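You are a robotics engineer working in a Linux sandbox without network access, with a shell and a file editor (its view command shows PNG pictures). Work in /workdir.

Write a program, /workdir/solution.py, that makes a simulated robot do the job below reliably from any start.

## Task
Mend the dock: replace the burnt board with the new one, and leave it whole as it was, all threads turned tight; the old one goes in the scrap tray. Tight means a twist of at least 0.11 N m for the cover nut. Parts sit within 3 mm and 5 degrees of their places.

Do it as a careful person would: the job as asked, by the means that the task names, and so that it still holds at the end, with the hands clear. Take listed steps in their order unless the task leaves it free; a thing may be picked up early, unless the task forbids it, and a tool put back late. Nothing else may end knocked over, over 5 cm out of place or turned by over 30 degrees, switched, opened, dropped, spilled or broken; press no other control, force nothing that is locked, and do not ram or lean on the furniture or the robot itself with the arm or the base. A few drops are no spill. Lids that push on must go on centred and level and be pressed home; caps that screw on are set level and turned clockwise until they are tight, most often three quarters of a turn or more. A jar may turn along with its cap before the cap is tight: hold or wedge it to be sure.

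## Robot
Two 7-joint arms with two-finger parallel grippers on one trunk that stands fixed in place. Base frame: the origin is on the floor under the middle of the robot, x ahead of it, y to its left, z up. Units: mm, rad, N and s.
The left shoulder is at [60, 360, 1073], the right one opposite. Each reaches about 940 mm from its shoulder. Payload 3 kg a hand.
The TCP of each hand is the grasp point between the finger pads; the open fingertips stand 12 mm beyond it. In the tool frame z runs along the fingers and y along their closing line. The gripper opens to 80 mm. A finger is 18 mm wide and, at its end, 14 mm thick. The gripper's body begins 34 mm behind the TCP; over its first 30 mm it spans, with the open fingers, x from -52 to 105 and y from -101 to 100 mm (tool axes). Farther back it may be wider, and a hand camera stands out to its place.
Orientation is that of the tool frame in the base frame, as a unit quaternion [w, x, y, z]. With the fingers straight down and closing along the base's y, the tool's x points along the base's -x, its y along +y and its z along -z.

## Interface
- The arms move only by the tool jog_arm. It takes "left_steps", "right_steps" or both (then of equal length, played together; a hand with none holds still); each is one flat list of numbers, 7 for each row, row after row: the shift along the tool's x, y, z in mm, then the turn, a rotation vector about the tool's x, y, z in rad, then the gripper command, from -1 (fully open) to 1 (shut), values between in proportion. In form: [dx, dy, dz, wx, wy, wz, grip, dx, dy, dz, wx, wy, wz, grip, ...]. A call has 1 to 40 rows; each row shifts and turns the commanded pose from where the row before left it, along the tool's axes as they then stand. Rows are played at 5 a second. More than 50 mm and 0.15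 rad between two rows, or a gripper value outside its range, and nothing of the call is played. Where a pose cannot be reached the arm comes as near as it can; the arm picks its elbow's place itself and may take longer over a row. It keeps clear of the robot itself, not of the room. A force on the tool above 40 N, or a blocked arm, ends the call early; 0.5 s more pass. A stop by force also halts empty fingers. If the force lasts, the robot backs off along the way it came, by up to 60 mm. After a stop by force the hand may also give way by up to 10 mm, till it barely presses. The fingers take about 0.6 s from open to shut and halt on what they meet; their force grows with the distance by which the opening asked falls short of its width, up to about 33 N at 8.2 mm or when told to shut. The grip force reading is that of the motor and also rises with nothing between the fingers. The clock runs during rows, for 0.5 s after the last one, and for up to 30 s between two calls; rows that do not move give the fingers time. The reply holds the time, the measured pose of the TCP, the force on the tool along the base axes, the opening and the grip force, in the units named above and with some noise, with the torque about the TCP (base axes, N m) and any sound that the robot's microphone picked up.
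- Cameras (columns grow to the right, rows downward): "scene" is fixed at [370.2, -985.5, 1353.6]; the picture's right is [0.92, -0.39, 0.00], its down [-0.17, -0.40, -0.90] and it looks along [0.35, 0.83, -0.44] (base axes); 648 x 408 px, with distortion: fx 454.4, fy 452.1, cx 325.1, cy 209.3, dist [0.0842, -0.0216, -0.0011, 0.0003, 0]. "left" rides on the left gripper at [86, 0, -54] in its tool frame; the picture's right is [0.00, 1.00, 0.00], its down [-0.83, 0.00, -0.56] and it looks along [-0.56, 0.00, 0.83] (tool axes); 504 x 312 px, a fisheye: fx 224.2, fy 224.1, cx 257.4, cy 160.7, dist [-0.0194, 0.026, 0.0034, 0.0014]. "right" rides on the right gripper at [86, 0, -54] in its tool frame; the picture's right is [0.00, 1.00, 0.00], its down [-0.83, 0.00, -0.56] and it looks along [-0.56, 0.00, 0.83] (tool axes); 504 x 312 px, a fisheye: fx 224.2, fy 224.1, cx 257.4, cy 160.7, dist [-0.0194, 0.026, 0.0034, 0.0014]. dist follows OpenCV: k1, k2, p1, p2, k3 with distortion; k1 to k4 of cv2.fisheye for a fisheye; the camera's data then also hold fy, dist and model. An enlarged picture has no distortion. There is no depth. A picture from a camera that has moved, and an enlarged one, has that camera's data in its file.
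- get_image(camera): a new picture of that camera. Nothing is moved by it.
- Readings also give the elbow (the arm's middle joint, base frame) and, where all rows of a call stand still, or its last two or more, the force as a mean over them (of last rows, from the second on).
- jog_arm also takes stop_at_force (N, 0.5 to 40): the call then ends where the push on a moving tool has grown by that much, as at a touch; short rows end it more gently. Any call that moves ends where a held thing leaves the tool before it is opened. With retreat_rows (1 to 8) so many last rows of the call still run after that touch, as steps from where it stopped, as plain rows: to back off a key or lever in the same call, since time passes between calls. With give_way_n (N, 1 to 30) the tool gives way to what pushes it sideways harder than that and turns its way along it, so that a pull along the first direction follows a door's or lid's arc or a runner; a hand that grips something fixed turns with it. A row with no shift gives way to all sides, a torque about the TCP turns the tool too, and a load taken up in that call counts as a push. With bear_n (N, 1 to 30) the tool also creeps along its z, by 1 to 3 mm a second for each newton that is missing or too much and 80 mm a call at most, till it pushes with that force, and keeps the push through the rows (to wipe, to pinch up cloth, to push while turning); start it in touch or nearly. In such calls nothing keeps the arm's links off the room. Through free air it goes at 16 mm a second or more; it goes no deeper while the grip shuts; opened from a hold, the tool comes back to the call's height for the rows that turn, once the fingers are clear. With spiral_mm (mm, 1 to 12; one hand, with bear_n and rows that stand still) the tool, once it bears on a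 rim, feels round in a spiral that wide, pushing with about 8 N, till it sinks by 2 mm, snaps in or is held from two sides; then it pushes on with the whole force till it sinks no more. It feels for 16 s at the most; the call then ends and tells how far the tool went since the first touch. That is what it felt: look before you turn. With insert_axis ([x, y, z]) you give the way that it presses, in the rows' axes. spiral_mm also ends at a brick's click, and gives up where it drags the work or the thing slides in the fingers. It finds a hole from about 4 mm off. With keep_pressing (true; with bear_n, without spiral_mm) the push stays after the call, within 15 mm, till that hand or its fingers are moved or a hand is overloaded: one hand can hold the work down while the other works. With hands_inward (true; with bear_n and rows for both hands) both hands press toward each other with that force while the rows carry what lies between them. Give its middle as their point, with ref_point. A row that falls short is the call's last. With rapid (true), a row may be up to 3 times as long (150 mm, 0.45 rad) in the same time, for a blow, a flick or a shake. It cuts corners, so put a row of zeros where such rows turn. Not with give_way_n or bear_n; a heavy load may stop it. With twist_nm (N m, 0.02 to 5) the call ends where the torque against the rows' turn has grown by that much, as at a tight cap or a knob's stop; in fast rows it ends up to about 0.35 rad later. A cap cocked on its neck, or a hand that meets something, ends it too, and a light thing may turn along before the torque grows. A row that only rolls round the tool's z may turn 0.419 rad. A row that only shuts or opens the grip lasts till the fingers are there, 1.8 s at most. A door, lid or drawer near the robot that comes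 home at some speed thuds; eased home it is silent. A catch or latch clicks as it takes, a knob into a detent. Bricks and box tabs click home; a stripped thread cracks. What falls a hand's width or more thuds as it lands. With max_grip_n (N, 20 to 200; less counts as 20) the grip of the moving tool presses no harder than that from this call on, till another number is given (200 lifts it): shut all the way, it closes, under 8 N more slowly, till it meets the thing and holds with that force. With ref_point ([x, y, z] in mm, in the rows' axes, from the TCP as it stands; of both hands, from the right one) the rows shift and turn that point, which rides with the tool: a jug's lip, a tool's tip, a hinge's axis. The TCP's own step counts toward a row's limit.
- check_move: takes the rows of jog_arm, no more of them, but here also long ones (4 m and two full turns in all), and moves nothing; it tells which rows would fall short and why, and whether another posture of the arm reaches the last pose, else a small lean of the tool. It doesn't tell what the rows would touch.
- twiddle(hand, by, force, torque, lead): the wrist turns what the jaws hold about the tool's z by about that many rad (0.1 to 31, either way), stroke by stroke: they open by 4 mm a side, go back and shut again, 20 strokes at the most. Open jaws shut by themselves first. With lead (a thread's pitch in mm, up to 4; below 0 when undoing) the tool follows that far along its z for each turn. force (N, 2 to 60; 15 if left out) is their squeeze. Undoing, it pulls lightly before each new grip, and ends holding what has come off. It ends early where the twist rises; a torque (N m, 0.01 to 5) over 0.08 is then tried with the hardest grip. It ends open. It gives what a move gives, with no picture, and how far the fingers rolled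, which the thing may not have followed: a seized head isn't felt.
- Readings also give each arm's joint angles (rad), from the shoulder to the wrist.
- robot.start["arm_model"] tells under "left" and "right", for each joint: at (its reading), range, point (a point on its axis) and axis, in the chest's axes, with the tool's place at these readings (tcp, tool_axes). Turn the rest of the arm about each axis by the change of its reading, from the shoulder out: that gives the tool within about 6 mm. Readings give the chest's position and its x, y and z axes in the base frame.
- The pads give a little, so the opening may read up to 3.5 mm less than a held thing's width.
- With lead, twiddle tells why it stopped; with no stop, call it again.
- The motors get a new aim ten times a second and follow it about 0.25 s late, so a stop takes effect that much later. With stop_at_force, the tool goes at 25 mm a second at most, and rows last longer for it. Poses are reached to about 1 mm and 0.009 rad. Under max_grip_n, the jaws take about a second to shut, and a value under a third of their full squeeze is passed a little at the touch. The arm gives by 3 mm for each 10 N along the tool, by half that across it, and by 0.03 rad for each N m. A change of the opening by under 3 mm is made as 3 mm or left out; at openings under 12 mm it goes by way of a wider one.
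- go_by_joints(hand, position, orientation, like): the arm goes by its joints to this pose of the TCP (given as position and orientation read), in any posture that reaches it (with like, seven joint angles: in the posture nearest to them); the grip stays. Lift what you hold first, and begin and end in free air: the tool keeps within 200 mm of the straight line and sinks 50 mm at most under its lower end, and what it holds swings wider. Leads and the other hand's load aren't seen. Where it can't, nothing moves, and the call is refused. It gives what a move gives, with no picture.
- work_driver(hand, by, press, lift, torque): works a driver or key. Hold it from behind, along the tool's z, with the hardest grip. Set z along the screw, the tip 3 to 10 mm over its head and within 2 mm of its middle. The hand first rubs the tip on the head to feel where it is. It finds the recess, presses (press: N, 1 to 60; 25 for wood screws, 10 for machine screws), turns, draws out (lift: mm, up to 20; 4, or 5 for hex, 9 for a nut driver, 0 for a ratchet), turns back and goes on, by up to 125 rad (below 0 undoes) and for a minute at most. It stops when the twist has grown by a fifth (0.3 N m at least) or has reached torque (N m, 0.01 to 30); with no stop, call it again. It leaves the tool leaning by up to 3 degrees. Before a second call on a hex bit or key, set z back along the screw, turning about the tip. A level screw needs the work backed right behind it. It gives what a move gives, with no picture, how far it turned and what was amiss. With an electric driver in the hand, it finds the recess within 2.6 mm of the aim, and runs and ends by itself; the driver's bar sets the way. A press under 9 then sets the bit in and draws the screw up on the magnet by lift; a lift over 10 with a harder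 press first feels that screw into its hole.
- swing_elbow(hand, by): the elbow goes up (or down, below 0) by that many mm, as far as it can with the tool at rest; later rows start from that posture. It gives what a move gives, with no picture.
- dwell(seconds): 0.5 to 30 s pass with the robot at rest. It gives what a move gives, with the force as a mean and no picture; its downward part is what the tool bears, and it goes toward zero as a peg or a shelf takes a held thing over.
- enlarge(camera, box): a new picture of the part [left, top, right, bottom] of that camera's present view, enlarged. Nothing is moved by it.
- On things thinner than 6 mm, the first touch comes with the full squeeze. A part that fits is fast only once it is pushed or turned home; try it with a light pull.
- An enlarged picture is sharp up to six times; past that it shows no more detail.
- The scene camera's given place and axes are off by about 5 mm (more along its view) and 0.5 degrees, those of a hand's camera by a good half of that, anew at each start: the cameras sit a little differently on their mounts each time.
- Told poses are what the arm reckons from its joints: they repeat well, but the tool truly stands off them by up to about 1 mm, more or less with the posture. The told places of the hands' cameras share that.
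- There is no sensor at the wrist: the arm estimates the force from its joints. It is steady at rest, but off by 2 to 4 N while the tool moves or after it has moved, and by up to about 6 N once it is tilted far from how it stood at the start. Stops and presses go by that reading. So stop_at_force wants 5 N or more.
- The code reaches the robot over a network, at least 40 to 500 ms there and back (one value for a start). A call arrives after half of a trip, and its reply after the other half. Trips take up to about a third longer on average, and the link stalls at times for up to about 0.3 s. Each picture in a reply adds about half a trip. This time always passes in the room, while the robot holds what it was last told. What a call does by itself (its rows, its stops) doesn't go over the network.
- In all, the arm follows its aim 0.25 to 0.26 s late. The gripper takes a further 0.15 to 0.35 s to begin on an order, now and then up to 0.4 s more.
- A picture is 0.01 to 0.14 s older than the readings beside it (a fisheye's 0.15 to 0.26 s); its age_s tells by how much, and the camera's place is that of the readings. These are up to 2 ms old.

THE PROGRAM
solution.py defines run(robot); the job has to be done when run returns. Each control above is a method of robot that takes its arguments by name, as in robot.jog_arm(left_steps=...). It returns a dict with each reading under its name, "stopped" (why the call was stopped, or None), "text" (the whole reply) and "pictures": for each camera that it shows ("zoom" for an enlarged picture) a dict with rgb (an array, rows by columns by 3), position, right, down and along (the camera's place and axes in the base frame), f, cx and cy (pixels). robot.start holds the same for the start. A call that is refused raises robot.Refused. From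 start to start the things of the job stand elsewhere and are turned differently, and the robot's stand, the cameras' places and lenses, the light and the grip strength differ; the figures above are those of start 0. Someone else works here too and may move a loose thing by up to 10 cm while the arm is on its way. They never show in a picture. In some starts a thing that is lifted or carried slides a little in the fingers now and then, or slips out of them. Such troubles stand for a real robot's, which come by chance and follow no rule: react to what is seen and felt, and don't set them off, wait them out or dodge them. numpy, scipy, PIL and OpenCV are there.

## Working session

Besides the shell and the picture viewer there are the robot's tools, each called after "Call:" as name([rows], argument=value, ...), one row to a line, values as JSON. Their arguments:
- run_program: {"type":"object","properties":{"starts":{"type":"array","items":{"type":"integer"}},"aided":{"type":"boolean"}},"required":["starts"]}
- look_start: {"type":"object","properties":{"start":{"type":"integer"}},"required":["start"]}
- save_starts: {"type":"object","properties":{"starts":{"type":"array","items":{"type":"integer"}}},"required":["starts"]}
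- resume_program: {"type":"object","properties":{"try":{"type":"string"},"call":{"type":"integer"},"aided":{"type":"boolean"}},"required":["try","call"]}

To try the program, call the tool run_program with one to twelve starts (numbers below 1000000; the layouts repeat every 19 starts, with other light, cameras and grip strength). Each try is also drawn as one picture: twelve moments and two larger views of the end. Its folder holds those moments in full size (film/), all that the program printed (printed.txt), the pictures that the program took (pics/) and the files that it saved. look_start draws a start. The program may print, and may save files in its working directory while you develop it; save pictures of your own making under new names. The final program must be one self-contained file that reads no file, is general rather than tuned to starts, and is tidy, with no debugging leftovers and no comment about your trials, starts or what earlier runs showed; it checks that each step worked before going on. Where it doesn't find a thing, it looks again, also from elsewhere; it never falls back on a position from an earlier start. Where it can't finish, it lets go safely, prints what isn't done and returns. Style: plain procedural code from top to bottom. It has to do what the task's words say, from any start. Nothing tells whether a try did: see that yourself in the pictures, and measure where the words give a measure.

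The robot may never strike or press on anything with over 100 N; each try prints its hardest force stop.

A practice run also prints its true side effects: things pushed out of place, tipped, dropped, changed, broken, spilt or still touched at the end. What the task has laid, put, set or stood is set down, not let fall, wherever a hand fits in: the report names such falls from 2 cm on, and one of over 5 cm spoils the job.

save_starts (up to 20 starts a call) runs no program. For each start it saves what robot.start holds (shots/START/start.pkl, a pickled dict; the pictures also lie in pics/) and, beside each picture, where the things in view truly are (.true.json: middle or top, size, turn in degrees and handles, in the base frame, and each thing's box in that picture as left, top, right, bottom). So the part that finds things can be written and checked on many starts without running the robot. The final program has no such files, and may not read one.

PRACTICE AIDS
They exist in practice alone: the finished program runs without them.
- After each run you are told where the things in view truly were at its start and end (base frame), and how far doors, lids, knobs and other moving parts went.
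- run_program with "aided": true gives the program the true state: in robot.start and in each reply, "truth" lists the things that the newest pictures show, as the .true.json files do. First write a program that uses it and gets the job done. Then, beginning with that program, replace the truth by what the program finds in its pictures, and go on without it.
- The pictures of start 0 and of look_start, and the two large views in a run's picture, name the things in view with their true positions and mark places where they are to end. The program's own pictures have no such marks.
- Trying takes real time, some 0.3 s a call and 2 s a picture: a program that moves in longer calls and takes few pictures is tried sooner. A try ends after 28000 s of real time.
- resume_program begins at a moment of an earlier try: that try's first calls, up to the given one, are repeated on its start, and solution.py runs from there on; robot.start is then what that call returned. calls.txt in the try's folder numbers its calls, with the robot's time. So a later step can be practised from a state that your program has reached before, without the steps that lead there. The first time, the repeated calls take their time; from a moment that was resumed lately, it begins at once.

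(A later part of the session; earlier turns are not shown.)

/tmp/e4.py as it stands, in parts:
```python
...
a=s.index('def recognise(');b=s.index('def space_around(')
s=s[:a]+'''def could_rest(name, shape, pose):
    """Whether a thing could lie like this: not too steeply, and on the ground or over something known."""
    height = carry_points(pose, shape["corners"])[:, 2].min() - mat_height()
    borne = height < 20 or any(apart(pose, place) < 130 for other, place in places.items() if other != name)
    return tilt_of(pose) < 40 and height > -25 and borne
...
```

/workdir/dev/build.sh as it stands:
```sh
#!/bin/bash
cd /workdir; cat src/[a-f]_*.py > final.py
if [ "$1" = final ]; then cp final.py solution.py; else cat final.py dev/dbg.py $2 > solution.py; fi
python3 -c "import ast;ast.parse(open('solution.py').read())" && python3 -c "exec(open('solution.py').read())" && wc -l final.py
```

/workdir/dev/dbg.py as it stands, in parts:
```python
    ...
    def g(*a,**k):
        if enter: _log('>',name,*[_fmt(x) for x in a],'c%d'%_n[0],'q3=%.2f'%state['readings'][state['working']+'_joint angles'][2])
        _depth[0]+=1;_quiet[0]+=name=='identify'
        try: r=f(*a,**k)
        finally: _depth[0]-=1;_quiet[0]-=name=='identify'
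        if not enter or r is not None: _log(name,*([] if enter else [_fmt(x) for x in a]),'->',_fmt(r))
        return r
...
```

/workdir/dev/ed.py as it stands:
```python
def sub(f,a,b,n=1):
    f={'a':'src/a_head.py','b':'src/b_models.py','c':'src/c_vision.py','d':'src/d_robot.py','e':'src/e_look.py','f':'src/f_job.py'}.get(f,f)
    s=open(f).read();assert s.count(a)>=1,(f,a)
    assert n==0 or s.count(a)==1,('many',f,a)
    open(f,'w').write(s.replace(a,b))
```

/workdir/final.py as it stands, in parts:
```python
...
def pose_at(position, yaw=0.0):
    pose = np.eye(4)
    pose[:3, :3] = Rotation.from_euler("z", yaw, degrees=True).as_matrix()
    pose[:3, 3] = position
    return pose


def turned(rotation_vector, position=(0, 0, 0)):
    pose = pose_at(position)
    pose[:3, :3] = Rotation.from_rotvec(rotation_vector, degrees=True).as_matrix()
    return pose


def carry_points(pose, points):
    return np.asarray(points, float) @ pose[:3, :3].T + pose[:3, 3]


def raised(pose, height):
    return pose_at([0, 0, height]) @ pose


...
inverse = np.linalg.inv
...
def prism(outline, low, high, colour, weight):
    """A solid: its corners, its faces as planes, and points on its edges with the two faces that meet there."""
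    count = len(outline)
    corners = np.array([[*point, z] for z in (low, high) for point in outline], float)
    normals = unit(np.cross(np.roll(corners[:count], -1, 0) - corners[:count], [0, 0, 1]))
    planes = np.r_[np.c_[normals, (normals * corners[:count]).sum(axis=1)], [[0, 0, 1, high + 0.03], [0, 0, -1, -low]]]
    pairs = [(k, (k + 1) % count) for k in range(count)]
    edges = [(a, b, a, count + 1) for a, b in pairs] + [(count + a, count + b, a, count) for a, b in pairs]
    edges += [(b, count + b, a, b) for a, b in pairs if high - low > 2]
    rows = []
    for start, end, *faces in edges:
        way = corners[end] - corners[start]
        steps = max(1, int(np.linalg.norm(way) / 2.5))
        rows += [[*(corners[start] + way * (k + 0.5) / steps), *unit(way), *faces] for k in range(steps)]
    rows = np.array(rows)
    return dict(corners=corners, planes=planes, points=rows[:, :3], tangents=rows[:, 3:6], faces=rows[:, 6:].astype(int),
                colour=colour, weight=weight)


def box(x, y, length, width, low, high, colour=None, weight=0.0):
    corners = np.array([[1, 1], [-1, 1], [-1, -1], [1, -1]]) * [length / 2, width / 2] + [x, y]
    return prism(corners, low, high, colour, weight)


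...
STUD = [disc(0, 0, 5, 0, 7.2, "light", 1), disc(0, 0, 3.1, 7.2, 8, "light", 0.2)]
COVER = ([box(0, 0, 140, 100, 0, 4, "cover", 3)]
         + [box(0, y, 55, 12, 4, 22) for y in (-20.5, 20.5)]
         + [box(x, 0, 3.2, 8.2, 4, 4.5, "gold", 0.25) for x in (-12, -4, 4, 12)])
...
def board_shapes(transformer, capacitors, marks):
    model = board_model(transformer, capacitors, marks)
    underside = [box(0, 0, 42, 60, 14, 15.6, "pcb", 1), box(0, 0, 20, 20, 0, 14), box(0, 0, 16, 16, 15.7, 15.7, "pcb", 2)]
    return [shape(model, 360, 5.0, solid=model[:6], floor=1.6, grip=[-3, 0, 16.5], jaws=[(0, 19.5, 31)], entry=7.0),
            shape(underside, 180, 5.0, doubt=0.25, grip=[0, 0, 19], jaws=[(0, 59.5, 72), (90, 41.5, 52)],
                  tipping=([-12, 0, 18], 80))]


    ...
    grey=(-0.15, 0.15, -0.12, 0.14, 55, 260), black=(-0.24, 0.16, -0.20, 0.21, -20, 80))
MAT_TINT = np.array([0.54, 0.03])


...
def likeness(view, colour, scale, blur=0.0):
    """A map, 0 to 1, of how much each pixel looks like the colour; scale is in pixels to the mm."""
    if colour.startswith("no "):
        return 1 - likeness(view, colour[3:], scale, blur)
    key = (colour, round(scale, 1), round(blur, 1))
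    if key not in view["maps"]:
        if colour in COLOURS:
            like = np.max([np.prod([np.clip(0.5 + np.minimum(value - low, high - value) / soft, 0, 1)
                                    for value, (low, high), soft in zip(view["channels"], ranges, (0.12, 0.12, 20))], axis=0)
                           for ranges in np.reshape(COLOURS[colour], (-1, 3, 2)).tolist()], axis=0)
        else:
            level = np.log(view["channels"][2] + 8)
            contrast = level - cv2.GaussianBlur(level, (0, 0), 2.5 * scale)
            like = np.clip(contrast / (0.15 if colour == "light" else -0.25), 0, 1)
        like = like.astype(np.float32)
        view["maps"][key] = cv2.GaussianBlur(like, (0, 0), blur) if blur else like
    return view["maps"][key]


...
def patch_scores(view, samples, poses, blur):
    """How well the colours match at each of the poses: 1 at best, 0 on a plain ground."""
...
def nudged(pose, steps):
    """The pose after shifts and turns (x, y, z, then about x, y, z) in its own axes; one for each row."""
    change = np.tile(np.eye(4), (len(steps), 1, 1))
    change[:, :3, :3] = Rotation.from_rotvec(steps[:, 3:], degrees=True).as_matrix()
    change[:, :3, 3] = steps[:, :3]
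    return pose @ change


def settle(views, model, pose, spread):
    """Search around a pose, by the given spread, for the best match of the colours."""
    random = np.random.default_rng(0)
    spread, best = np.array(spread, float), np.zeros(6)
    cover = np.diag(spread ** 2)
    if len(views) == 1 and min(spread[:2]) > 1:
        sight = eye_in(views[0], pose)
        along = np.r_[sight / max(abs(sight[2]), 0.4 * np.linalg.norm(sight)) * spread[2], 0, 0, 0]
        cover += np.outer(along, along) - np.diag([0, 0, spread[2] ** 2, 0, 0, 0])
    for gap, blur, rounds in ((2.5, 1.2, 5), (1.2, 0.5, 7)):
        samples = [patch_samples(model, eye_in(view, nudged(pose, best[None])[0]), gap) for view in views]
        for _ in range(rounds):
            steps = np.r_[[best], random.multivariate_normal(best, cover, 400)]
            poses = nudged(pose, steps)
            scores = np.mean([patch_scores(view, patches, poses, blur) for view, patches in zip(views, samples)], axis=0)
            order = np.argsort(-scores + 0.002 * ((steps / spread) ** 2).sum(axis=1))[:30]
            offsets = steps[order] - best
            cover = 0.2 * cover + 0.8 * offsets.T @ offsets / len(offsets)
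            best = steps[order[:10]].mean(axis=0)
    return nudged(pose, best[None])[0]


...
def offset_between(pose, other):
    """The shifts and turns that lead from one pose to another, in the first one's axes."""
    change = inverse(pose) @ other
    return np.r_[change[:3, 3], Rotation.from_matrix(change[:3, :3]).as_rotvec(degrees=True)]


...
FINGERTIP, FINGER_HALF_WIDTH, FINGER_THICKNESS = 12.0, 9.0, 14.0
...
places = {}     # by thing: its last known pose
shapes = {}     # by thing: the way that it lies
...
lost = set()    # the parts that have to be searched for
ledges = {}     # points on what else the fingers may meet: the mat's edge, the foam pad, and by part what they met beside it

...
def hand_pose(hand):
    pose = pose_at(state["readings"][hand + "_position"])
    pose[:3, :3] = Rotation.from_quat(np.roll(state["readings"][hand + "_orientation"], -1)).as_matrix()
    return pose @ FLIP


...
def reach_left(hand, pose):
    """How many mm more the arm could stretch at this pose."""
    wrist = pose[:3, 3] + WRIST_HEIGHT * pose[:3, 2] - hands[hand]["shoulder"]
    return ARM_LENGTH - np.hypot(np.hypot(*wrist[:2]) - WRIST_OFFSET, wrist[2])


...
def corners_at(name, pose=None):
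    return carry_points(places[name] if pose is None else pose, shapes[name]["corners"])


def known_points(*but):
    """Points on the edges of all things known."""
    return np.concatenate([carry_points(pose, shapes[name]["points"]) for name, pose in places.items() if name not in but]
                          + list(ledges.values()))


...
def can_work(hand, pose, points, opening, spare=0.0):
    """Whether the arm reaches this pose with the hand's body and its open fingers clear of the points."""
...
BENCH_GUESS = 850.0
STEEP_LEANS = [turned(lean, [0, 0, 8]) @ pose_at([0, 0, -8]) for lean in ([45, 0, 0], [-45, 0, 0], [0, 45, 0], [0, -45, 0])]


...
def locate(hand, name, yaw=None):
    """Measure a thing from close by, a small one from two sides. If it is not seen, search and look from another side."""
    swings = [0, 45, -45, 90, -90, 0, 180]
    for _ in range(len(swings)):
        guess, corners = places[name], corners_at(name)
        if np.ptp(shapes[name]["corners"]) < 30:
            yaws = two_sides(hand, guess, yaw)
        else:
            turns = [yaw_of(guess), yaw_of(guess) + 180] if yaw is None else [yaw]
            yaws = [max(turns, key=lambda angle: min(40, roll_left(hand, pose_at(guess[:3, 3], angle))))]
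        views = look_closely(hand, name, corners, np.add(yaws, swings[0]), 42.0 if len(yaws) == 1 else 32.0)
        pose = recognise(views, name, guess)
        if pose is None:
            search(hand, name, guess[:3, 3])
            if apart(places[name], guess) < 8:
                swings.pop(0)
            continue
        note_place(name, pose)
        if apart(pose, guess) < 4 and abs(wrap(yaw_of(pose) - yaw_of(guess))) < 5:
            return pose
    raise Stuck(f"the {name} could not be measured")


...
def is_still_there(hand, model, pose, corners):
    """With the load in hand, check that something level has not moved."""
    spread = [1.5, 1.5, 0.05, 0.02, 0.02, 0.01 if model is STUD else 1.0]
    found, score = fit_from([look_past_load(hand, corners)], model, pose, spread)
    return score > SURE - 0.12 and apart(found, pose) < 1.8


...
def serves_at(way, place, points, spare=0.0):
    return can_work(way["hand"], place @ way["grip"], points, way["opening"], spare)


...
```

```bash
cd /workdir && sed -n 1,300p src/f_job.py
```

```text
# ---------------------------------------------------------------- planning grasps
# A way to take a part names the hand, the jaws' turn, width and opening, and the hand's pose on the part (grip).
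# Where the square grasp is blocked or out of reach, the hand pitches, rolls, rises or slides along the part.

VARIANTS = sorted(((abs(pitch) / 4 + rise / 2 + 2 * abs(slide), abs(roll) / 3, pitch, roll, rise, slide)
                   for pitch in (0, -3, 3, -6, 6, -10, 10, -16, 16, -24, 24, -32, 32)
                   for roll in (0, -3, 3, -6, 6, -10, 10) for rise in (0, 2, 4, 6) for slide in (0, -0.5, 0.5, -1, 1)),
                  key=lambda item: item[0] + item[1])
SHIFTS = [(0, 0), (-0.7, 0), (0.7, 0), (0, 0.6), (0, -0.6), (-1.4, 0), (1.4, 0), (-0.7, 0.6), (0.7, -0.6), (-0.7, -0.6),
          (0.7, 0.6), (0, 1.2), (0, -1.2)]
NEARLY_SQUARE, PAD_DEPTH, TIPPING_LEAN, TIPPING_ROOM = 2.6, 6.0, -33.0, (100.0, 20.0)


def square_ways(name):
    shape = shapes[name]
    return [dict(hand=hand, shape=shape, width=width, opening=opening, rank=rank, odd=0.0, ease=0.0,
                 turn=turn + more, grip=pose_at(shape["grip"], turn + more))
            for hand in hands for rank, (turn, width, opening) in enumerate(shape["jaws"])
            for more in np.arange(0, 360, 180 if shape["period"] else 22.5)]


def plan_grasp(name, way, *ignored):
    """The way with the nearest grasp that fits the part as it lies, or None."""
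    hand, shape, place, points = way["hand"], shapes[name], resting_pose(name), known_points(name, *ignored)
    points = points[(np.linalg.norm(points - place[:3, 3], axis=1) < 170)]
    middle = pose_at(np.subtract(shape["grip"], [0, 0, PAD_DEPTH]), way["turn"])
    tips = [[i * FINGER_HALF_WIDTH, j * (way["opening"] / 2 + FINGER_THICKNESS), -FINGERTIP] for i in (-1, 1) for j in (-1, 1)]
    if reach_left(hand, place) < -100 or roll_left(hand, place @ middle) < 6:
        return None
    for odd, rolled, pitch, roll, rise, slide in VARIANTS:
        pads = middle @ turned([0, pitch, 0], [slide * way["width"] / 4, 0, rise])
        local = pads @ turned([roll, 0, 0]) @ pose_at([0, 0, PAD_DEPTH])
        pose = place @ local
        if (tilt_of(pose) < 30 and carry_points(local, tips)[:, 2].min() > shape["floor"] + 0.5
                and carry_points(pose, tips)[:, 2].min() > corners_at(name, place)[:, 2].min() + 0.5
                and carry_points(pose, BODY_CORNERS)[:, 2].min() > mat_height() + 10
                and can_work(hand, pose, points, way["opening"])):
            ease = (min(reach_left(hand, pose), 20) + min(roll_left(hand, pose), 40) / 8
                    + 6 * (hand == state["working"]) - 4 * (odd + rolled + way["rank"]))
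            return dict(way, pose=pose, grip=pads @ pose_at([0, 0, PAD_DEPTH]), odd=odd, ease=ease)
    return None


def ways_to_take(name, *ignored):
    """The ways in which the part can be taken where it lies, the easiest first."""
    ways = [way for way in (plan_grasp(name, way, *ignored) for way in square_ways(name)) if way]
    return sorted(ways, key=lambda way: -way["ease"])


def serves_at(way, place, points, spare=0.0):
    return can_work(way["hand"], place @ way["grip"], points, way["opening"], spare)


def footprint(way):
    """Half the sides of the ground that the part and the open fingers need."""
    fingers = np.abs(way["grip"][:2, :2]) @ [FINGER_HALF_WIDTH, way["opening"] / 2 + FINGER_THICKNESS]
    return np.maximum(np.abs(way["shape"]["corners"][:, :2]).max(axis=0), fingers)


def first_spot(ground, name, way, yaws, also=lambda spot: True, room=(0, 0)):
    """The cost and the pose of the handiest free place, with some room around it, on which this way can set the part."""
    points = known_points(name)
    for reach, spare, share in ((40, 7, 1.0), (7, 0, 0.3)):
        for cost, spot in free_spots(ground, footprint(way) + np.multiply(room, share), yaws):
            if reach_left(way["hand"], spot @ way["grip"]) >= reach and serves_at(way, spot, points, spare) and also(spot):
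                return cost, spot
    return np.inf, None


def choose_spot(name, ways, yaws=None, also=lambda spot: True, room=(0, 0)):
    """One of the ways, and a free place on which it can set the part down, which is None if there is none.

    Room is kept for the large parts that are still in the dock.
    """
    ground = map_ground(state["working"])
    for large in ("cover", "shield"):
        if name.endswith("nut") and is_seated(large, 3.0) and "new board" not in seats:
            plain = next(way for way in square_ways(large) if way["hand"] == max(
                hands, key=lambda hand: min(20, reach_left(hand, raised(places["housing"], 40)))))
            _, spot = first_spot(ground, large, plain, [yaw_of(places[large])])
            if spot is not None:
                occupy(ground, carry_points(spot, corners_of([box(0, 0, *(2 * footprint(plain) + 10), 0, 1)])))
    found = {}
    for way in ways:
        if found.get(way["hand"], [np.inf])[0] == np.inf:
            cost, spot = first_spot(ground, name, way, all_yaws(name, way) if yaws is None else yaws, also, room)
            found[way["hand"]] = cost - 20 * way["ease"], way, spot
    return min(found.values(), key=lambda choice: choice[0])[1:]


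def all_yaws(name, way):
    """Turns for a part that is set aside: as it was in the dock, or those that suit the hand."""
    if name in ("cover", "shield") and is_upright(name):
        return yaw_of(places["housing"]) + np.array([0, 180, 90, -90])
    return np.array([0, -45, 45, -90, 90, 180]) * SIDES[way["hand"]] - way["turn"]


# ---------------------------------------------------------------- handling parts

def close_on(name, way, spare, measured=False):
    """Go down on the part, close the fingers and lift it a little.

    spare: where it goes after a setback; measured: whether its hold is going to be measured.
    """
    hand, grasp, own = way["hand"], way["pose"], hands[way["hand"]]
    set_jaws(hand, way["opening"])
    travel(hand, grasp @ pose_at([0, 0, 25]))
    above = own["aim"]
    go(hand, grasp @ pose_at([0, 0, 22]), step=4.0, guarded=True)
    go(hand, grasp @ pose_at([0, 0, 6]), step=4.0, guarded=True)
    if lower(hand, grasp) > 3.0:
        tips = [[x, side * (way["opening"] / 2 + y), -FINGERTIP] for x in (-8, 0, 8) for y in (5, 13) for side in (-1, 1)]
        ledges[name] = np.r_[ledges.get(name, np.zeros((0, 3))), carry_points(hand_pose(hand), tips)]
        go(hand, above)
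        raise Setback(f"the fingers met something on their way down to the {name}")
    own["bias"] = close_range_bias(hand, name) if measured else np.eye(4)
    set_jaws(hand, 0)
    if abs(jaw_width(hand) - way["width"]) > 3:
        set_jaws(hand, way["opening"])
        go(hand, above)
        lost.add(name)
        raise Setback(f"the fingers did not close on the {name}")
    off = offset_between(grasp, hand_pose(hand)) * ([1, 0, 1, 0, 1, 0] if shapes[name]["period"] else [0, 0, 1, 0, 0, 0])
    hold = inverse(nudged(way["grip"], off[None])[0])
    own.update({"load": name, "hold": hold, "first hold": hold, "width": way["width"], "opening": way["opening"],
                "spare": spare})
    lift(hand, shapes[name].get("entry", 0) + 4)


def take(name, way, spare=None, measured=False):
    """Measure the part once more and take it."""
    before = places[name]
    now = locate(use(way["hand"]), name, yaw_of(way["pose"]))
    fresh = plan_grasp(name, way) if shapes[name] is way["shape"] and apart(now, before) < 10 else None
    if fresh is None or fresh["odd"] > way["odd"] + (1.6 if shapes[name]["period"] else 0.8):
        raise Setback(f"the {name} lies otherwise than planned for")
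    close_on(name, fresh, levelled(places[name]) if spare is None else spare, measured)


def set_down(hand, spot):
    """Carry the load to a level place, lower it till it rests and let go."""
    own = hands[hand]
    name, goal = own["load"], spot @ inverse(own["hold"])
    if not can_work(hand, goal, known_points(name), 0.0):
        goal = within_reach(hand, levelled(goal))
    travel(hand, goal)
    lower(hand, goal, beyond=14.0, slow=8.0)
    let_go(hand)
    places[name] = pose_at([*places[name][:2, 3], spot[2, 3]], yaw_of(places[name]))


def put_back(hand):
    """After a setback, lay whatever the hand still holds on its spare place."""
    for _ in range(2):
        try:
            if hands[hand]["load"]:
                set_down(hand, hands[hand]["spare"])
        except Setback as setback:
            print(f"Setback: {setback}.")


def move_to_spot(name, ways, yaws=None, also=lambda spot: True, room=(0, 0)):
    way, spot = choose_spot(name, ways, yaws, also, room)
    if spot is None:
        raise Stuck(f"there is no free place for the {name}")
    take(name, way, spot)
    set_down(way["hand"], spot)
    locate(way["hand"], name)


def plan_nudge(hand, name):
    """The start and the end of the push with the shut fingers that gives the part the most room, or None."""
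    own, points = carry_points(places[name], shapes[name]["points"]), known_points(name)
    low, tips, pushes = own[:, 2].min(), own[:, 2].max() - 8, []
    walls = [solid["planes"] for solid in known_solids(name) if solid["corners"][:, 2].max() > low + 3]
    for yaw in range(0, 360, 15):
        ahead = pose_at([*own[:, :2].mean(axis=0), tips + FINGERTIP], yaw)
        gaps = []
        for length in range(0, 61, 5):
            there = own + length * ahead[:3, 0]
            gaps.append(min((there @ planes[:, :3].T - planes[:, 3]).max(axis=1).min() for planes in walls))
            x, y, _ = carry_points(inverse(places["housing"]), there.mean(axis=0))
            if gaps[-1] < min(gaps[0], 2.0) - 1.0 or (low > mat_height() + 30 and (abs(x) > 62 or abs(y) > 42)):
                break
            if length >= 15:
                pushes.append((min(gaps[-1], 20) - length / 10, length, ahead))
    for _, length, ahead in sorted(pushes, key=lambda push: -push[0]):
        x, y, z = carry_points(inverse(ahead), own).T
        for side in (0, -4, 4, -8, 8, -16, 16):
            for turn in (0, 180, 90, -90):
                along, across = np.roll([FINGER_HALF_WIDTH, FINGER_THICKNESS], turn % 180 // 90)
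                if not ((np.abs(y - side) < across - 3) & (z > 2 - FINGERTIP)).any():
                    continue
                back = x[(np.abs(y - side) < across + 2) & (z > -2 - FINGERTIP)].min() - along
                way = [ahead @ pose_at([back + step, side, 0], turn) for step in np.linspace(-3, length, 8)]
                if all(can_work(hand, pose, points, 0.0, 6.0) for pose in way):
                    return way[0], way[-1]
    return None


def nudge(name):
    """Push a part that cannot be taken away from what it lies against."""
    ledges.pop(name, None)
    hand = use(best_hand(places[name]))
    push = plan_nudge(hand, name)
    if push is None:
        raise Stuck(f"no hand can take the {name} where it lies")
    set_jaws(hand, 0)
    travel(hand, raised(push[0], 20))
    if lower(hand, push[0]) < 3:
        go(hand, push[1], step=3.0, guarded=True)
    go(hand, raised(hands[hand]["aim"], 40), step=10.0)
    lost.add(name)
    raise Setback(f"the {name} had to be nudged free")


def make_room(name):
    """Move away a loose part that keeps the hand from this one; failing that, nudge this one."""
    loose = sorted((other for other in places if other != name and "grip" in shapes[other] and is_aside(other)),
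                   key=lambda other: apart(places[other], places[name]))
    for count, other in enumerate(loose, 1):
        ways = ways_to_take(other) if ways_to_take(name, *loose[:count]) else []
        if ways:
            move_to_spot(other, ways, also=lambda spot: apart(spot, places[name]) > 150)
            raise Setback(f"the {other} lay in the way of the {name}")
    nudge(name)


def way_to(name, wanted):
    """A wanted way to take the part; the part is moved to where there is one, if need be."""
    for _ in range(3):
        ways = ways_to_take(name) or make_room(name)
        for way in ways:
            if wanted(way):
                use(way["hand"])
                return way
        ends, points = [way for way in square_ways(name) if wanted(way)], known_points(name)
        if not ends:
            raise Stuck(f"no hand reaches the place for the {name}")
        move_to_spot(name, ways, also=lambda spot: any(
            reach_left(end["hand"], spot) > 20 and serves_at(end, spot, points) for end in ends))
    raise Stuck(f"the {name} could not be brought within reach")


def turn_over(name):
    """Tip a fallen part onto its next side: take it with the hand leaning one way, set it down leaning the other."""
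    hand, shape, points = "left", shapes[name], known_points(name)
    point, lean = shape["tipping"]
    grip = turned([0, TIPPING_LEAN, 0], point)

    def has_room(place, spare=6.0):
        return reach_left(hand, place) > 45 + 2 * spare and all(
            can_work(hand, pose, points, 60, spare) for pose in (place @ grip, raised(place @ turned([0, lean, 0], point), 5)))

    move_to_spot(name, [way_to(name, lambda way: way["hand"] == hand)], [90.0], has_room, TIPPING_ROOM)
    if shapes[name] is not shape:
        return
    place = pose_at(places[name][:3, 3], 90 + wrap(yaw_of(places[name]) - 90, shape["period"] or 0.01))
    if abs(wrap(yaw_of(place) - 90)) > 20 or not has_room(place, 0.0):
        raise Setback(f"the {name} did not stay where it was to be turned over")
    _, width, opening = shape["jaws"][0]
    close_on(name, dict(hand=hand, pose=place @ grip, grip=grip, width=width, opening=opening), place)
    way = poses_between(hand, hands[hand]["aim"], place @ turned([0, lean, 0], point), 100.0)
    low = np.r_[corners_at(name, hands[hand]["hold"]), BODY_CORNERS, [[9, 0, -12], [-9, 0, -12]]]
    way = [raised(pose, place[2, 3] + 5 - carry_points(pose, low)[:, 2].min()) for pose in way]
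    go(hand, *way)
    lower(hand, raised(way[-1], -5), beyond=5.0, slow=8.0)
    let_go(hand)
    go(hand, raised(hands[hand]["aim"], 50), raised(place, 130))
    places[name] = place
    lost.add(name)


def spot_in_tray(name, way):
    """Where this way can lay the part in the tray, best with the hand's bulky side over the dock; or None."""
    tray, points, corners = places["tray"], known_points(name), shapes[name]["corners"]
    x, y, _ = tray[:3, 3] - places["housing"][:3, 3]
    offsets, spots = np.arange(-20, 21, 4), []
    for swing in (0, -10, 10, -20, 20, -40, 40):
        for point in carry_points(tray, [[i, j, TRAY_FLOOR[2]] for i in offsets for j in offsets]):
            spot = pose_at(point, np.degrees(np.arctan2(y, x)) + swing - way["turn"])
            room = (TRAY_FLOOR[:2] - np.abs(carry_points(inverse(tray) @ spot, corners)[:, :2])).min()
            if room >= 4:
                spots.append((min(room, 14) + min(reach_left(way["hand"], spot @ way["grip"]), 20) - abs(swing) / 5, spot))
    roomy = dict(way, opening=way["opening"] + 4)
    return next((spot for _, spot in sorted(spots, key=lambda spot: -spot[0]) if serves_at(roomy, spot, points)), None)


def lay_in_tray(name, way):
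    """Lay the load in the tray, after making sure that the tray has not moved."""
    hand, tray = way["hand"], levelled(places["tray"])
    spot = spot_in_tray(name, dict(way, grip=inverse(hands[hand]["hold"])))
    if spot is not None:
        travel(hand, raised(spot @ inverse(hands[hand]["hold"]), 30))
        seen, score = fit_from([look_past_load(hand)], TRAY, tray, [3, 3, 0.05, 0.02, 0.02, 2])
        if score > SURE and apart(seen, tray) < 4:
            return set_down(hand, spot)
    lost.add("tray")
```

```bash
cd /workdir && sed -n 301,600p src/f_job.py
```

```text
    raise Setback("the tray was not where it had been seen")


def push_home(hand, name, seat):
    """Lower the load into its seat. Where it lands on something, try a little aside, away from an end that rose."""
    own, entry = hands[hand], shapes[name]["entry"]
    shifts = [np.array(shift) for shift in SHIFTS]
    while shifts:
        shift = shifts.pop(0)
        goal = seat @ pose_at([*shift, 0]) @ inverse(own["hold"])
        align(hand, raised(goal, entry + 2.5))
        if lower(hand, goal, beyond=2.0, slow=entry + 3) < 1.5:
            return
        lift(hand, goal[2, 3] + entry + 7 - own["aim"][2, 3])
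        before = own["hold"]
        measure_hold(hand)
        about_x, about_y = offset_between(before, own["hold"])[3:5]
        if np.hypot(about_x, about_y) > 1.5:
            shifts = [other for other in shifts if (other - shift) @ unit(np.array([about_y, -about_x])) > 0.3]
    raise Setback(f"the {name} did not go into its place")


def fit_in_dock(hand, name):
    """Carry the load over the housing, make sure of both, and put the one into the other."""
    own, entry, seat = hands[hand], shapes[name]["entry"], seat_of(name)
    goal = seat @ inverse(own["hold"])
    if name == "cover":
        travel(hand, within_reach(hand, raised(goal, entry + 6) @ pose_at([18, 0, 0])))
    else:
        travel(hand, raised(goal, RIM_HEIGHT + 6 - seats[name][2, 3]))
    measure_hold(hand)
    if not is_still_there(hand, HOUSING, places["housing"], corners_at("housing")):
        raise Setback("the dock was not where it had been seen")
    goal = seat @ inverse(own["hold"])
    go(hand, raised(goal, max(own["aim"][2, 3] - goal[2, 3], entry + 6)), step=5.0)
    if name != "cover":
        if lower(hand, raised(goal, entry + 7)) > 2:
            lift(hand, 10)
            raise Setback(f"the {name} met something on its way in")
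        measure_hold(hand)
    push_home(hand, name, seat)
    let_go(hand)


def grip_nut_on_stud(hand, name):
    set_jaws(hand, shapes[name]["jaws"][0][2])
    grasp = pose_at(places[name][:3, 3] + shapes[name]["grip"], yaw_of(hands[hand]["aim"]))
    align(hand, raised(grasp, 13))
    if lower(hand, grasp) > 2.5:
        go(hand, raised(grasp, 30))
        raise Setback("the fingers met something on their way down to the nut")


def twiddle(hand, by, **options):
    reply = call("twiddle", hand=hand, by=by, force=30, lead=THREAD_PITCH * np.sign(by), **options)
    hands[hand].update(aim=hand_pose(hand), grip=1 - jaw_width(hand) / 40)
    return reply["stopped"] or ""


# ---------------------------------------------------------------- the steps of the job
# Each step makes one attempt and gives whether a last look showed it done.

TIGHT = 0.25        # N m asked of the wrist, well over the 0.11 that counts as tight


def is_on_stud(name):
    return is_upright(name) and apart(places[name], seat_of(name)) < 4 and places[name][2, 3] > mat_height() + 30


def is_in_tray(name):
    x, y, z = carry_points(inverse(places["tray"]), corners_at(name)).T
    return np.abs(x).max() < TRAY_FLOOR[0] + 4 and np.abs(y).max() < TRAY_FLOOR[1] + 4 and z.min() < TRAY_FLOOR[2] + 5


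def lies_free(name):
    """Whether the part lies beside the dock and reaches over no other thing."""
    outlines = {thing: cv2.convexHull(np.float32(corners_at(thing)[:, :2])) for thing in places}
    return is_aside(name) and all(cv2.intersectConvexConvex(outlines[name], outline)[0] < 1
                                  for thing, outline in outlines.items() if thing != name)


def set_aside(name):
    if not lies_free(name):
        locate_dock()
        ways = ways_to_take(name) or make_room(name)
        move_to_spot(name, [way for way in ways if way["odd"] <= NEARLY_SQUARE] or ways)
    return lies_free(name)


def unscrew(name):
    if not is_on_stud(name):
        return set_aside(name)
    hand = use(best_hand(seat_of(name)))
    way, spot = choose_spot(name, [way for way in square_ways(name) if way["hand"] == hand][:1])
    if spot is None:
        raise Stuck(f"there is no free place for the {name}")
    locate_dock()
    locate(use(hand), name)
    if not is_on_stud(name):
        return False
    grip_nut_on_stud(hand, name)
    own = hands[hand]
    for _ in range(5):
        twiddle(hand, -31)
        if jaw_width(hand) < way["width"] + 2.5:
            break
    else:
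        go(hand, raised(own["aim"], 30))
        raise Setback(f"the {name} did not come off")
    own.update(load=name, grip=1.0, hold=inverse(way["grip"]), width=way["width"], opening=way["opening"], spare=spot)
    set_down(hand, spot)
    locate(hand, name)
    return lies_free(name)


def scrap(name):
    if "new board" not in seats:
        hand = locate_dock()
        turn = yaw_of(inverse(places["housing"]) @ locate(hand, name))
        seats["new board"] = seats[name] = seats[name] @ pose_at([0, 0, 0], 180 * round(turn / 180))
        search(hand, "tray", places["tray"][:3, 3])
    if not is_in_tray(name):
        way = way_to(name, lambda way: spot_in_tray(name, way) is not None)
        take(name, way, None if is_aside(name) else choose_spot(name, [way])[1])
        lay_in_tray(name, way)
        locate(way["hand"], name, yaw_of(hands[way["hand"]]["aim"]))
    if not is_in_tray(name):
        lost.add("tray")
    return is_in_tray(name)


def check_scrap(name):
    hand = use(best_hand(places["tray"]))
    search(hand, "tray", places["tray"][:3, 3])
    locate(hand, name)
    return scrap(name)


def way_to_seat(name):
    """A nearly square way to take the part, with which the hand can also put it into its seat."""
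    seat, points = seat_of(name), known_points(name)
    enough = min(20, max(reach_left(hand, seat) for hand in hands))
    return way_to(name, lambda way: way["odd"] <= (NEARLY_SQUARE if shapes[name]["period"] else 0)
                  and reach_left(way["hand"], seat) >= enough
                  and (not shapes[name]["period"] or serves_at(way, seat, points)))


def fit(name):
    slack = 1.3 if name == "cover" else 1.0
    if not is_upright(name):
        turn_over(name)
    elif not is_aside(name) and not is_seated(name, slack):
        set_aside(name)
    elif is_aside(name):
        locate_dock()
        way = way_to_seat(name)
        spare = choose_spot(name, [way])[1] if tilt_of(places[name]) > 6 else None
        locate(way["hand"], "housing", yaw_of(seat_of(name) @ way["grip"]))
        take(name, way, spare, measured=True)
        fit_in_dock(way["hand"], name)
        if name != "cover":
            locate(way["hand"], "housing")
        locate(way["hand"], name)
    return is_seated(name, slack)


def put_nut_on_stud(name):
    """Set the nut on the tip of its stud. Gives the hand, which still holds it."""
    way = way_to_seat(name)
    hand, seat = way["hand"], seat_of(name)
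    corners = carry_points(seat, corners_of(NUT))
    views = look_closely(hand, "housing", corners, two_sides(hand, seat), 32.0)
    stud, score = fit_from(views, STUD, seat, [2, 2, 0.5, 0.02, 0.02, 0.01])
    stud = stud if score >= SURE else seat
    take(name, way, measured=True)
    yaw = yaw_of(hands[hand]["aim"])
    tip = STUD_TOP - COVER_TOP
    travel(hand, within_reach(hand, pose_at(stud[:3, 3], yaw) @ pose_at([8, 0, tip + 6 + shapes[name]["grip"][2]])))
    measure_hold(hand)
    if not (is_still_there(hand, STUD, stud, corners) or is_still_there(hand, COVER, places["cover"], corners_at("cover"))):
        raise Setback(f"the stud for the {name} was not where it had been seen")
    yaw = yaw_of(hands[hand]["aim"] @ hands[hand]["hold"])
    push_home(hand, name, pose_at(stud[:3, 3] + [0, 0, tip - shapes[name]["entry"]], yaw))
    places[name], hands[hand]["load"] = hand_pose(hand) @ hands[hand]["hold"], None
    return hand


def turn_tight(hand, name):
    """Turn the nut until it takes the twist while the fingertips are clear of the cover. Gives whether it did."""
    touch = seat_of(name)[2, 3] + FINGERTIP
    for _ in range(6):
        reason = twiddle(hand, 31, torque=TIGHT)
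        slip = re.search(r"slip, at about ([\d.]+) N m", reason)
        twist = TIGHT if "rose to the torque" in reason else float(slip[1]) if slip else 0.0
        pose = levelled(hands[hand]["aim"])
        if twist >= 0.7 * TIGHT and pose[2, 3] > touch + 1.0:
            return True
        go(hand, raised(pose, max(0.0, touch + 4.5 - pose[2, 3])), step=2.0)
    return False


def screw_on(name):
    if not is_upright(name):
        turn_over(name)
        return False
    if not is_aside(name) and not is_on_stud(name):
        set_aside(name)
        return False
    locate_dock()
    if is_on_stud(name):
        hand = use(best_hand(seat_of(name)))
        locate(hand, name)
        if not is_on_stud(name):
            return False
        grip_nut_on_stud(hand, name)
    else:
        hand = put_nut_on_stud(name)
    tight = turn_tight(hand, name)
    set_jaws(hand, shapes[name]["jaws"][0][2])
    go(hand, within_reach(hand, raised(hands[hand]["aim"], 30)), step=10.0)
    places[name] = seat_of(name)
    locate_dock()
    locate(use(hand), name)
    if is_on_stud(name) and places[name][2, 3] > seat_of(name)[2, 3] + 1.5:
        unscrew(name)
    return tight and is_on_stud(name)


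def attempts(step, name):
    """Run a step until it reports that it is done, first finding whatever has gone astray."""
    for _ in range(12):
        try:
            for thing in sorted(lost):
                search(use(best_hand(places[thing])), thing, places[thing][:3, 3])
            if step(name):
                return
        except Setback as setback:
            print(f"Setback: {setback}.")
            put_back(state["working"])
    raise Stuck(f"the {name} could not be handled")


def prepare(robot):
    state.update({"robot": robot, "readings": dict(robot.start), "working": "left", "right end": -np.inf})
    for memory in (places, seats, lost, ledges):
        memory.clear()
    shapes.update({name: ways[0] for name, ways in SHAPES.items()})
    chest = pose_at(robot.start["chest position"])
    chest[:3, :3] = np.transpose(robot.start["chest axes"])
    for hand in SIDES:
        picture = robot.start["pictures"][hand]
        hands[hand] = dict(aim=hand_pose(hand), grip=-1.0, load=None, calibrated=False, mount=np.eye(4),
                           posture=list(robot.start[hand + "_joint angles"]),
                           shoulder=carry_points(chest, robot.start["arm_model"][hand]["point"][0]),
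                           camera=inverse(hand_pose(hand)) @ told_pose(picture), lens=lens_of(picture),
                           size=picture["rgb"].shape[1::-1], cast=colour_cast(np.asarray(picture["rgb"])))


def survey():
    """Find the dock, calibrate the hand that works at it, and find the tray and the new board."""
    park("right")
    find_dock("left")
    state["right end"] = places["housing"][1, 3] - 220
    feel_height()
    dock = places["housing"][:3, 3]
    search(state["working"], "tray", dock + [0, -80, 0])
    state["right end"] = min(places["tray"][1, 3] - 84, dock[1] - 170)
    search(use("left"), "new board", dock + [0, 140, 0])


def run(robot):
    prepare(robot)
    steps = [("unscrew the left nut", unscrew, "left nut"), ("unscrew the right nut", unscrew, "right nut"),
             ("lift off the cover", set_aside, "cover"), ("lift off the shield", set_aside, "shield"),
             ("scrap the burnt board", scrap, "burnt board"), ("fit the new board", fit, "new board"),
             ("put back the shield", fit, "shield"), ("put back the cover", fit, "cover"),
             ("tighten the left nut", screw_on, "left nut"), ("tighten the right nut", screw_on, "right nut"),
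             ("check the scrap tray", check_scrap, "burnt board")]
    try:
        survey()
        while steps:
            attempts(*steps[0][1:])
            steps.pop(0)
        print("The dock is mended.")
    except (Stuck, Setback, robot.Refused) as trouble:
        print(f"Stopped: {trouble}. Not done: {'; '.join(step[0] for step in steps)}.")
        put_back(state["working"])
    park(state["working"])
```

```bash
cd /workdir && cat dev/ed.py && cat > /tmp/e10.py <<'EOF'
exec(open('dev/ed.py').read())
sub('b', '''    return dict(corners=corners, planes=planes, points=rows[:, :3], tangents=rows[:, 3:6], faces=rows[:, 6:].astype(int),
                colour=colour, weight=weight)''', '''    return dict(corners=corners, planes=planes, points=rows[:, :3], tangents=rows[:, 3:6],
                faces=rows[:, 6:].astype(int), colour=colour, weight=weight)''')
sub('b', '''    underside = [box(0, 0, 42, 60, 14, 15.6, "pcb", 1), box(0, 0, 20, 20, 0, 14), box(0, 0, 16, 16, 15.7, 15.7, "pcb", 2)]''',
'''    underside = [box(0, 0, 42, 60, 14, 15.6, "pcb", 1), box(0, 0, 20, 20, 0, 14),
                 box(0, 0, 16, 16, 15.7, 15.7, "pcb", 2)]''')
sub('c', '''            like = np.max([np.prod([np.clip(0.5 + np.minimum(value - low, high - value) / soft, 0, 1)
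                                    for value, (low, high), soft in zip(view["channels"], ranges, (0.12, 0.12, 20))], axis=0)
''', '''            like = np.max([np.prod([np.clip(0.5 + np.minimum(value - low, high - value) / soft, 0, 1)
                                    for value, (low, high), soft in zip(view["channels"], ranges, SOFTNESS)], axis=0)
''')
sub('c', '''MAT_TINT = np.array([0.54, 0.03])
''', '''SOFTNESS = (0.12, 0.12, 20)     # over how much of each range's end the likeness fades
MAT_TINT = np.array([0.54, 0.03])
''')
sub('c', '''            scores = np.mean([patch_scores(view, patches, poses, blur) for view, patches in zip(views, samples)], axis=0)''',
'''            scores = np.mean([patch_scores(view, rows, poses, blur) for view, rows in zip(views, samples)], axis=0)''')
sub('d', '''# points on what else the fingers may meet: the mat's edge, the foam pad, and by part what they met beside it''',
'''# points on what else the fingers may meet: the mat's edge, the foam pad, whatever they ran into''')
sub('d', '''    return np.concatenate([carry_points(pose, shapes[name]["points"]) for name, pose in places.items() if name not in but]
                          + list(ledges.values()))''', '''    points = [carry_points(pose, shapes[name]["points"]) for name, pose in places.items() if name not in but]
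    return np.concatenate(points + list(ledges.values()))''')
sub('e', '''STEEP_LEANS = [turned(lean, [0, 0, 8]) @ pose_at([0, 0, -8]) for lean in ([45, 0, 0], [-45, 0, 0], [0, 45, 0], [0, -45, 0])]''',
'''STEEP_LEANS = [turned(lean, [0, 0, 8]) @ pose_at([0, 0, -8])
               for lean in ([45, 0, 0], [-45, 0, 0], [0, 45, 0], [0, -45, 0])]''')
sub('e', '''    """Measure a thing from close by, a small one from two sides. If it is not seen, search and look from another side."""''',
'''    """Measure a thing from close by, a small one from two sides. If it is not seen, search and try another side."""''')
sub('f', '''    tips = [[i * FINGER_HALF_WIDTH, j * (way["opening"] / 2 + FINGER_THICKNESS), -FINGERTIP] for i in (-1, 1) for j in (-1, 1)]''',
'''    outside = way["opening"] / 2 + FINGER_THICKNESS
    tips = [[i * FINGER_HALF_WIDTH, j * outside, -FINGERTIP] for i in (-1, 1) for j in (-1, 1)]''')
sub('f', '''    """The cost and the pose of the handiest free place, with some room around it, on which this way can set the part."""''',
'''    """Cost and pose of the handiest free place, with some room around it, on which this way can set the part."""''')
sub('f', '''            if reach_left(way["hand"], spot @ way["grip"]) >= reach and serves_at(way, spot, points, spare) and also(spot):''',
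'''            if (reach_left(way["hand"], spot @ way["grip"]) >= reach and serves_at(way, spot, points, spare)
                    and also(spot)):''')
sub('f', '''        tips = [[x, side * (way["opening"] / 2 + y), -FINGERTIP] for x in (-8, 0, 8) for y in (5, 13) for side in (-1, 1)]''',
'''        tips = [[x, side * (way["opening"] / 2 + y), -FINGERTIP]
                for x in (-8, 0, 8) for y in (5, 13) for side in (-1, 1)]''')
sub('f', '''    off = offset_between(grasp, hand_pose(hand)) * ([1, 0, 1, 0, 1, 0] if shapes[name]["period"] else [0, 0, 1, 0, 0, 0])
    hold = inverse(nudged(way["grip"], off[None])[0])''', '''    unguided = [1, 0, 1, 0, 1, 0] if shapes[name]["period"] else [0, 0, 1, 0, 0, 0]
    hold = inverse(nudged(way["grip"], offset_between(grasp, hand_pose(hand))[None] * unguided)[0])''')
sub('f', '''        return reach_left(hand, place) > 45 + 2 * spare and all(
            can_work(hand, pose, points, 60, spare) for pose in (place @ grip, raised(place @ turned([0, lean, 0], point), 5)))''',
'''        ends = place @ grip, raised(place @ turned([0, lean, 0], point), 5)
        return reach_left(hand, place) > 45 + 2 * spare and all(can_work(hand, end, points, 60, spare) for end in ends)''')
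sub('f', '''                spots.append((min(room, 14) + min(reach_left(way["hand"], spot @ way["grip"]), 20) - abs(swing) / 5, spot))''',
'''                reach = reach_left(way["hand"], spot @ way["grip"])
                spots.append((min(room, 14) + min(reach, 20) - abs(swing) / 5, spot))''')
sub('f', '''    if not (is_still_there(hand, STUD, stud, corners) or is_still_there(hand, COVER, places["cover"], corners_at("cover"))):''',
'''    if not (is_still_there(hand, STUD, stud, corners)
            or is_still_there(hand, COVER, places["cover"], corners_at("cover"))):''')
EOF
python3 /tmp/e10.py && awk 'length > 120 {print FILENAME": "FNR": "length}' src/*.py; dev/build.sh final; python3 -m pyflakes final.py 2>&1 | head
python3 - <<'EOF'
import ast,re,collections
s=open('/workdir/final.py').read()
t=ast.parse(s)
defs=[n.name for n in t.body if isinstance(n,(ast.FunctionDef,ast.ClassDef))]
for n in t.body:
    if isinstance(n,ast.Assign):
        for tg in n.targets:
            defs+= [x.id for x in ast.walk(tg) if isinstance(x,ast.Name)]
loads=collections.Counter(x.id for x in ast.walk(t) if isinstance(x,ast.Name) and isinstance(x.ctx,ast.Load))
print('unused top-level:',[d for d in defs if not loads[d]])
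import builtins
for f in [n for n in t.body if isinstance(n,ast.FunctionDef)]:
    st={x.id for x in ast.walk(f) if isinstance(x,ast.Name) and isinstance(x.ctx,ast.Store)}|{a.arg for g in ast.walk(f) if isinstance(g,ast.arguments) for a in g.args+([g.vararg] if g.vararg else [])+([g.kwarg] if g.kwarg else [])}
    ld={x.id for x in ast.walk(f) if isinstance(x,ast.Name) and isinstance(x.ctx,ast.Load)}
    un=st-ld-{'_'}
    if un: print(f.name,'unused',un)
    inner={g.name for g in ast.walk(f) if isinstance(g,ast.FunctionDef)}|{h.name for h in ast.walk(f) if isinstance(h,ast.ExceptHandler)}
    und=ld-st-set(defs)-set(dir(builtins))-inner-{'np','cv2','re','Rotation','least_squares'}
    if und: print(f.name,'undefined',und)
print(re.findall(r'open\(|truth|pickle|debug',s))
EOF
```

```text
def sub(f,a,b,n=1):
    f={'a':'src/a_head.py','b':'src/b_models.py','c':'src/c_vision.py','d':'src/d_robot.py','e':'src/e_look.py','f':'src/f_job.py'}.get(f,f)
    s=open(f).read();assert s.count(a)>=1,(f,a)
    assert n==0 or s.count(a)==1,('many',f,a)
    open(f,'w').write(s.replace(a,b))
1895 final.py
python3.13: No module named pyflakes
unused top-level: ['run']
sweep unused {'score'}
go undefined {'guarded', 'step'}
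[]
```

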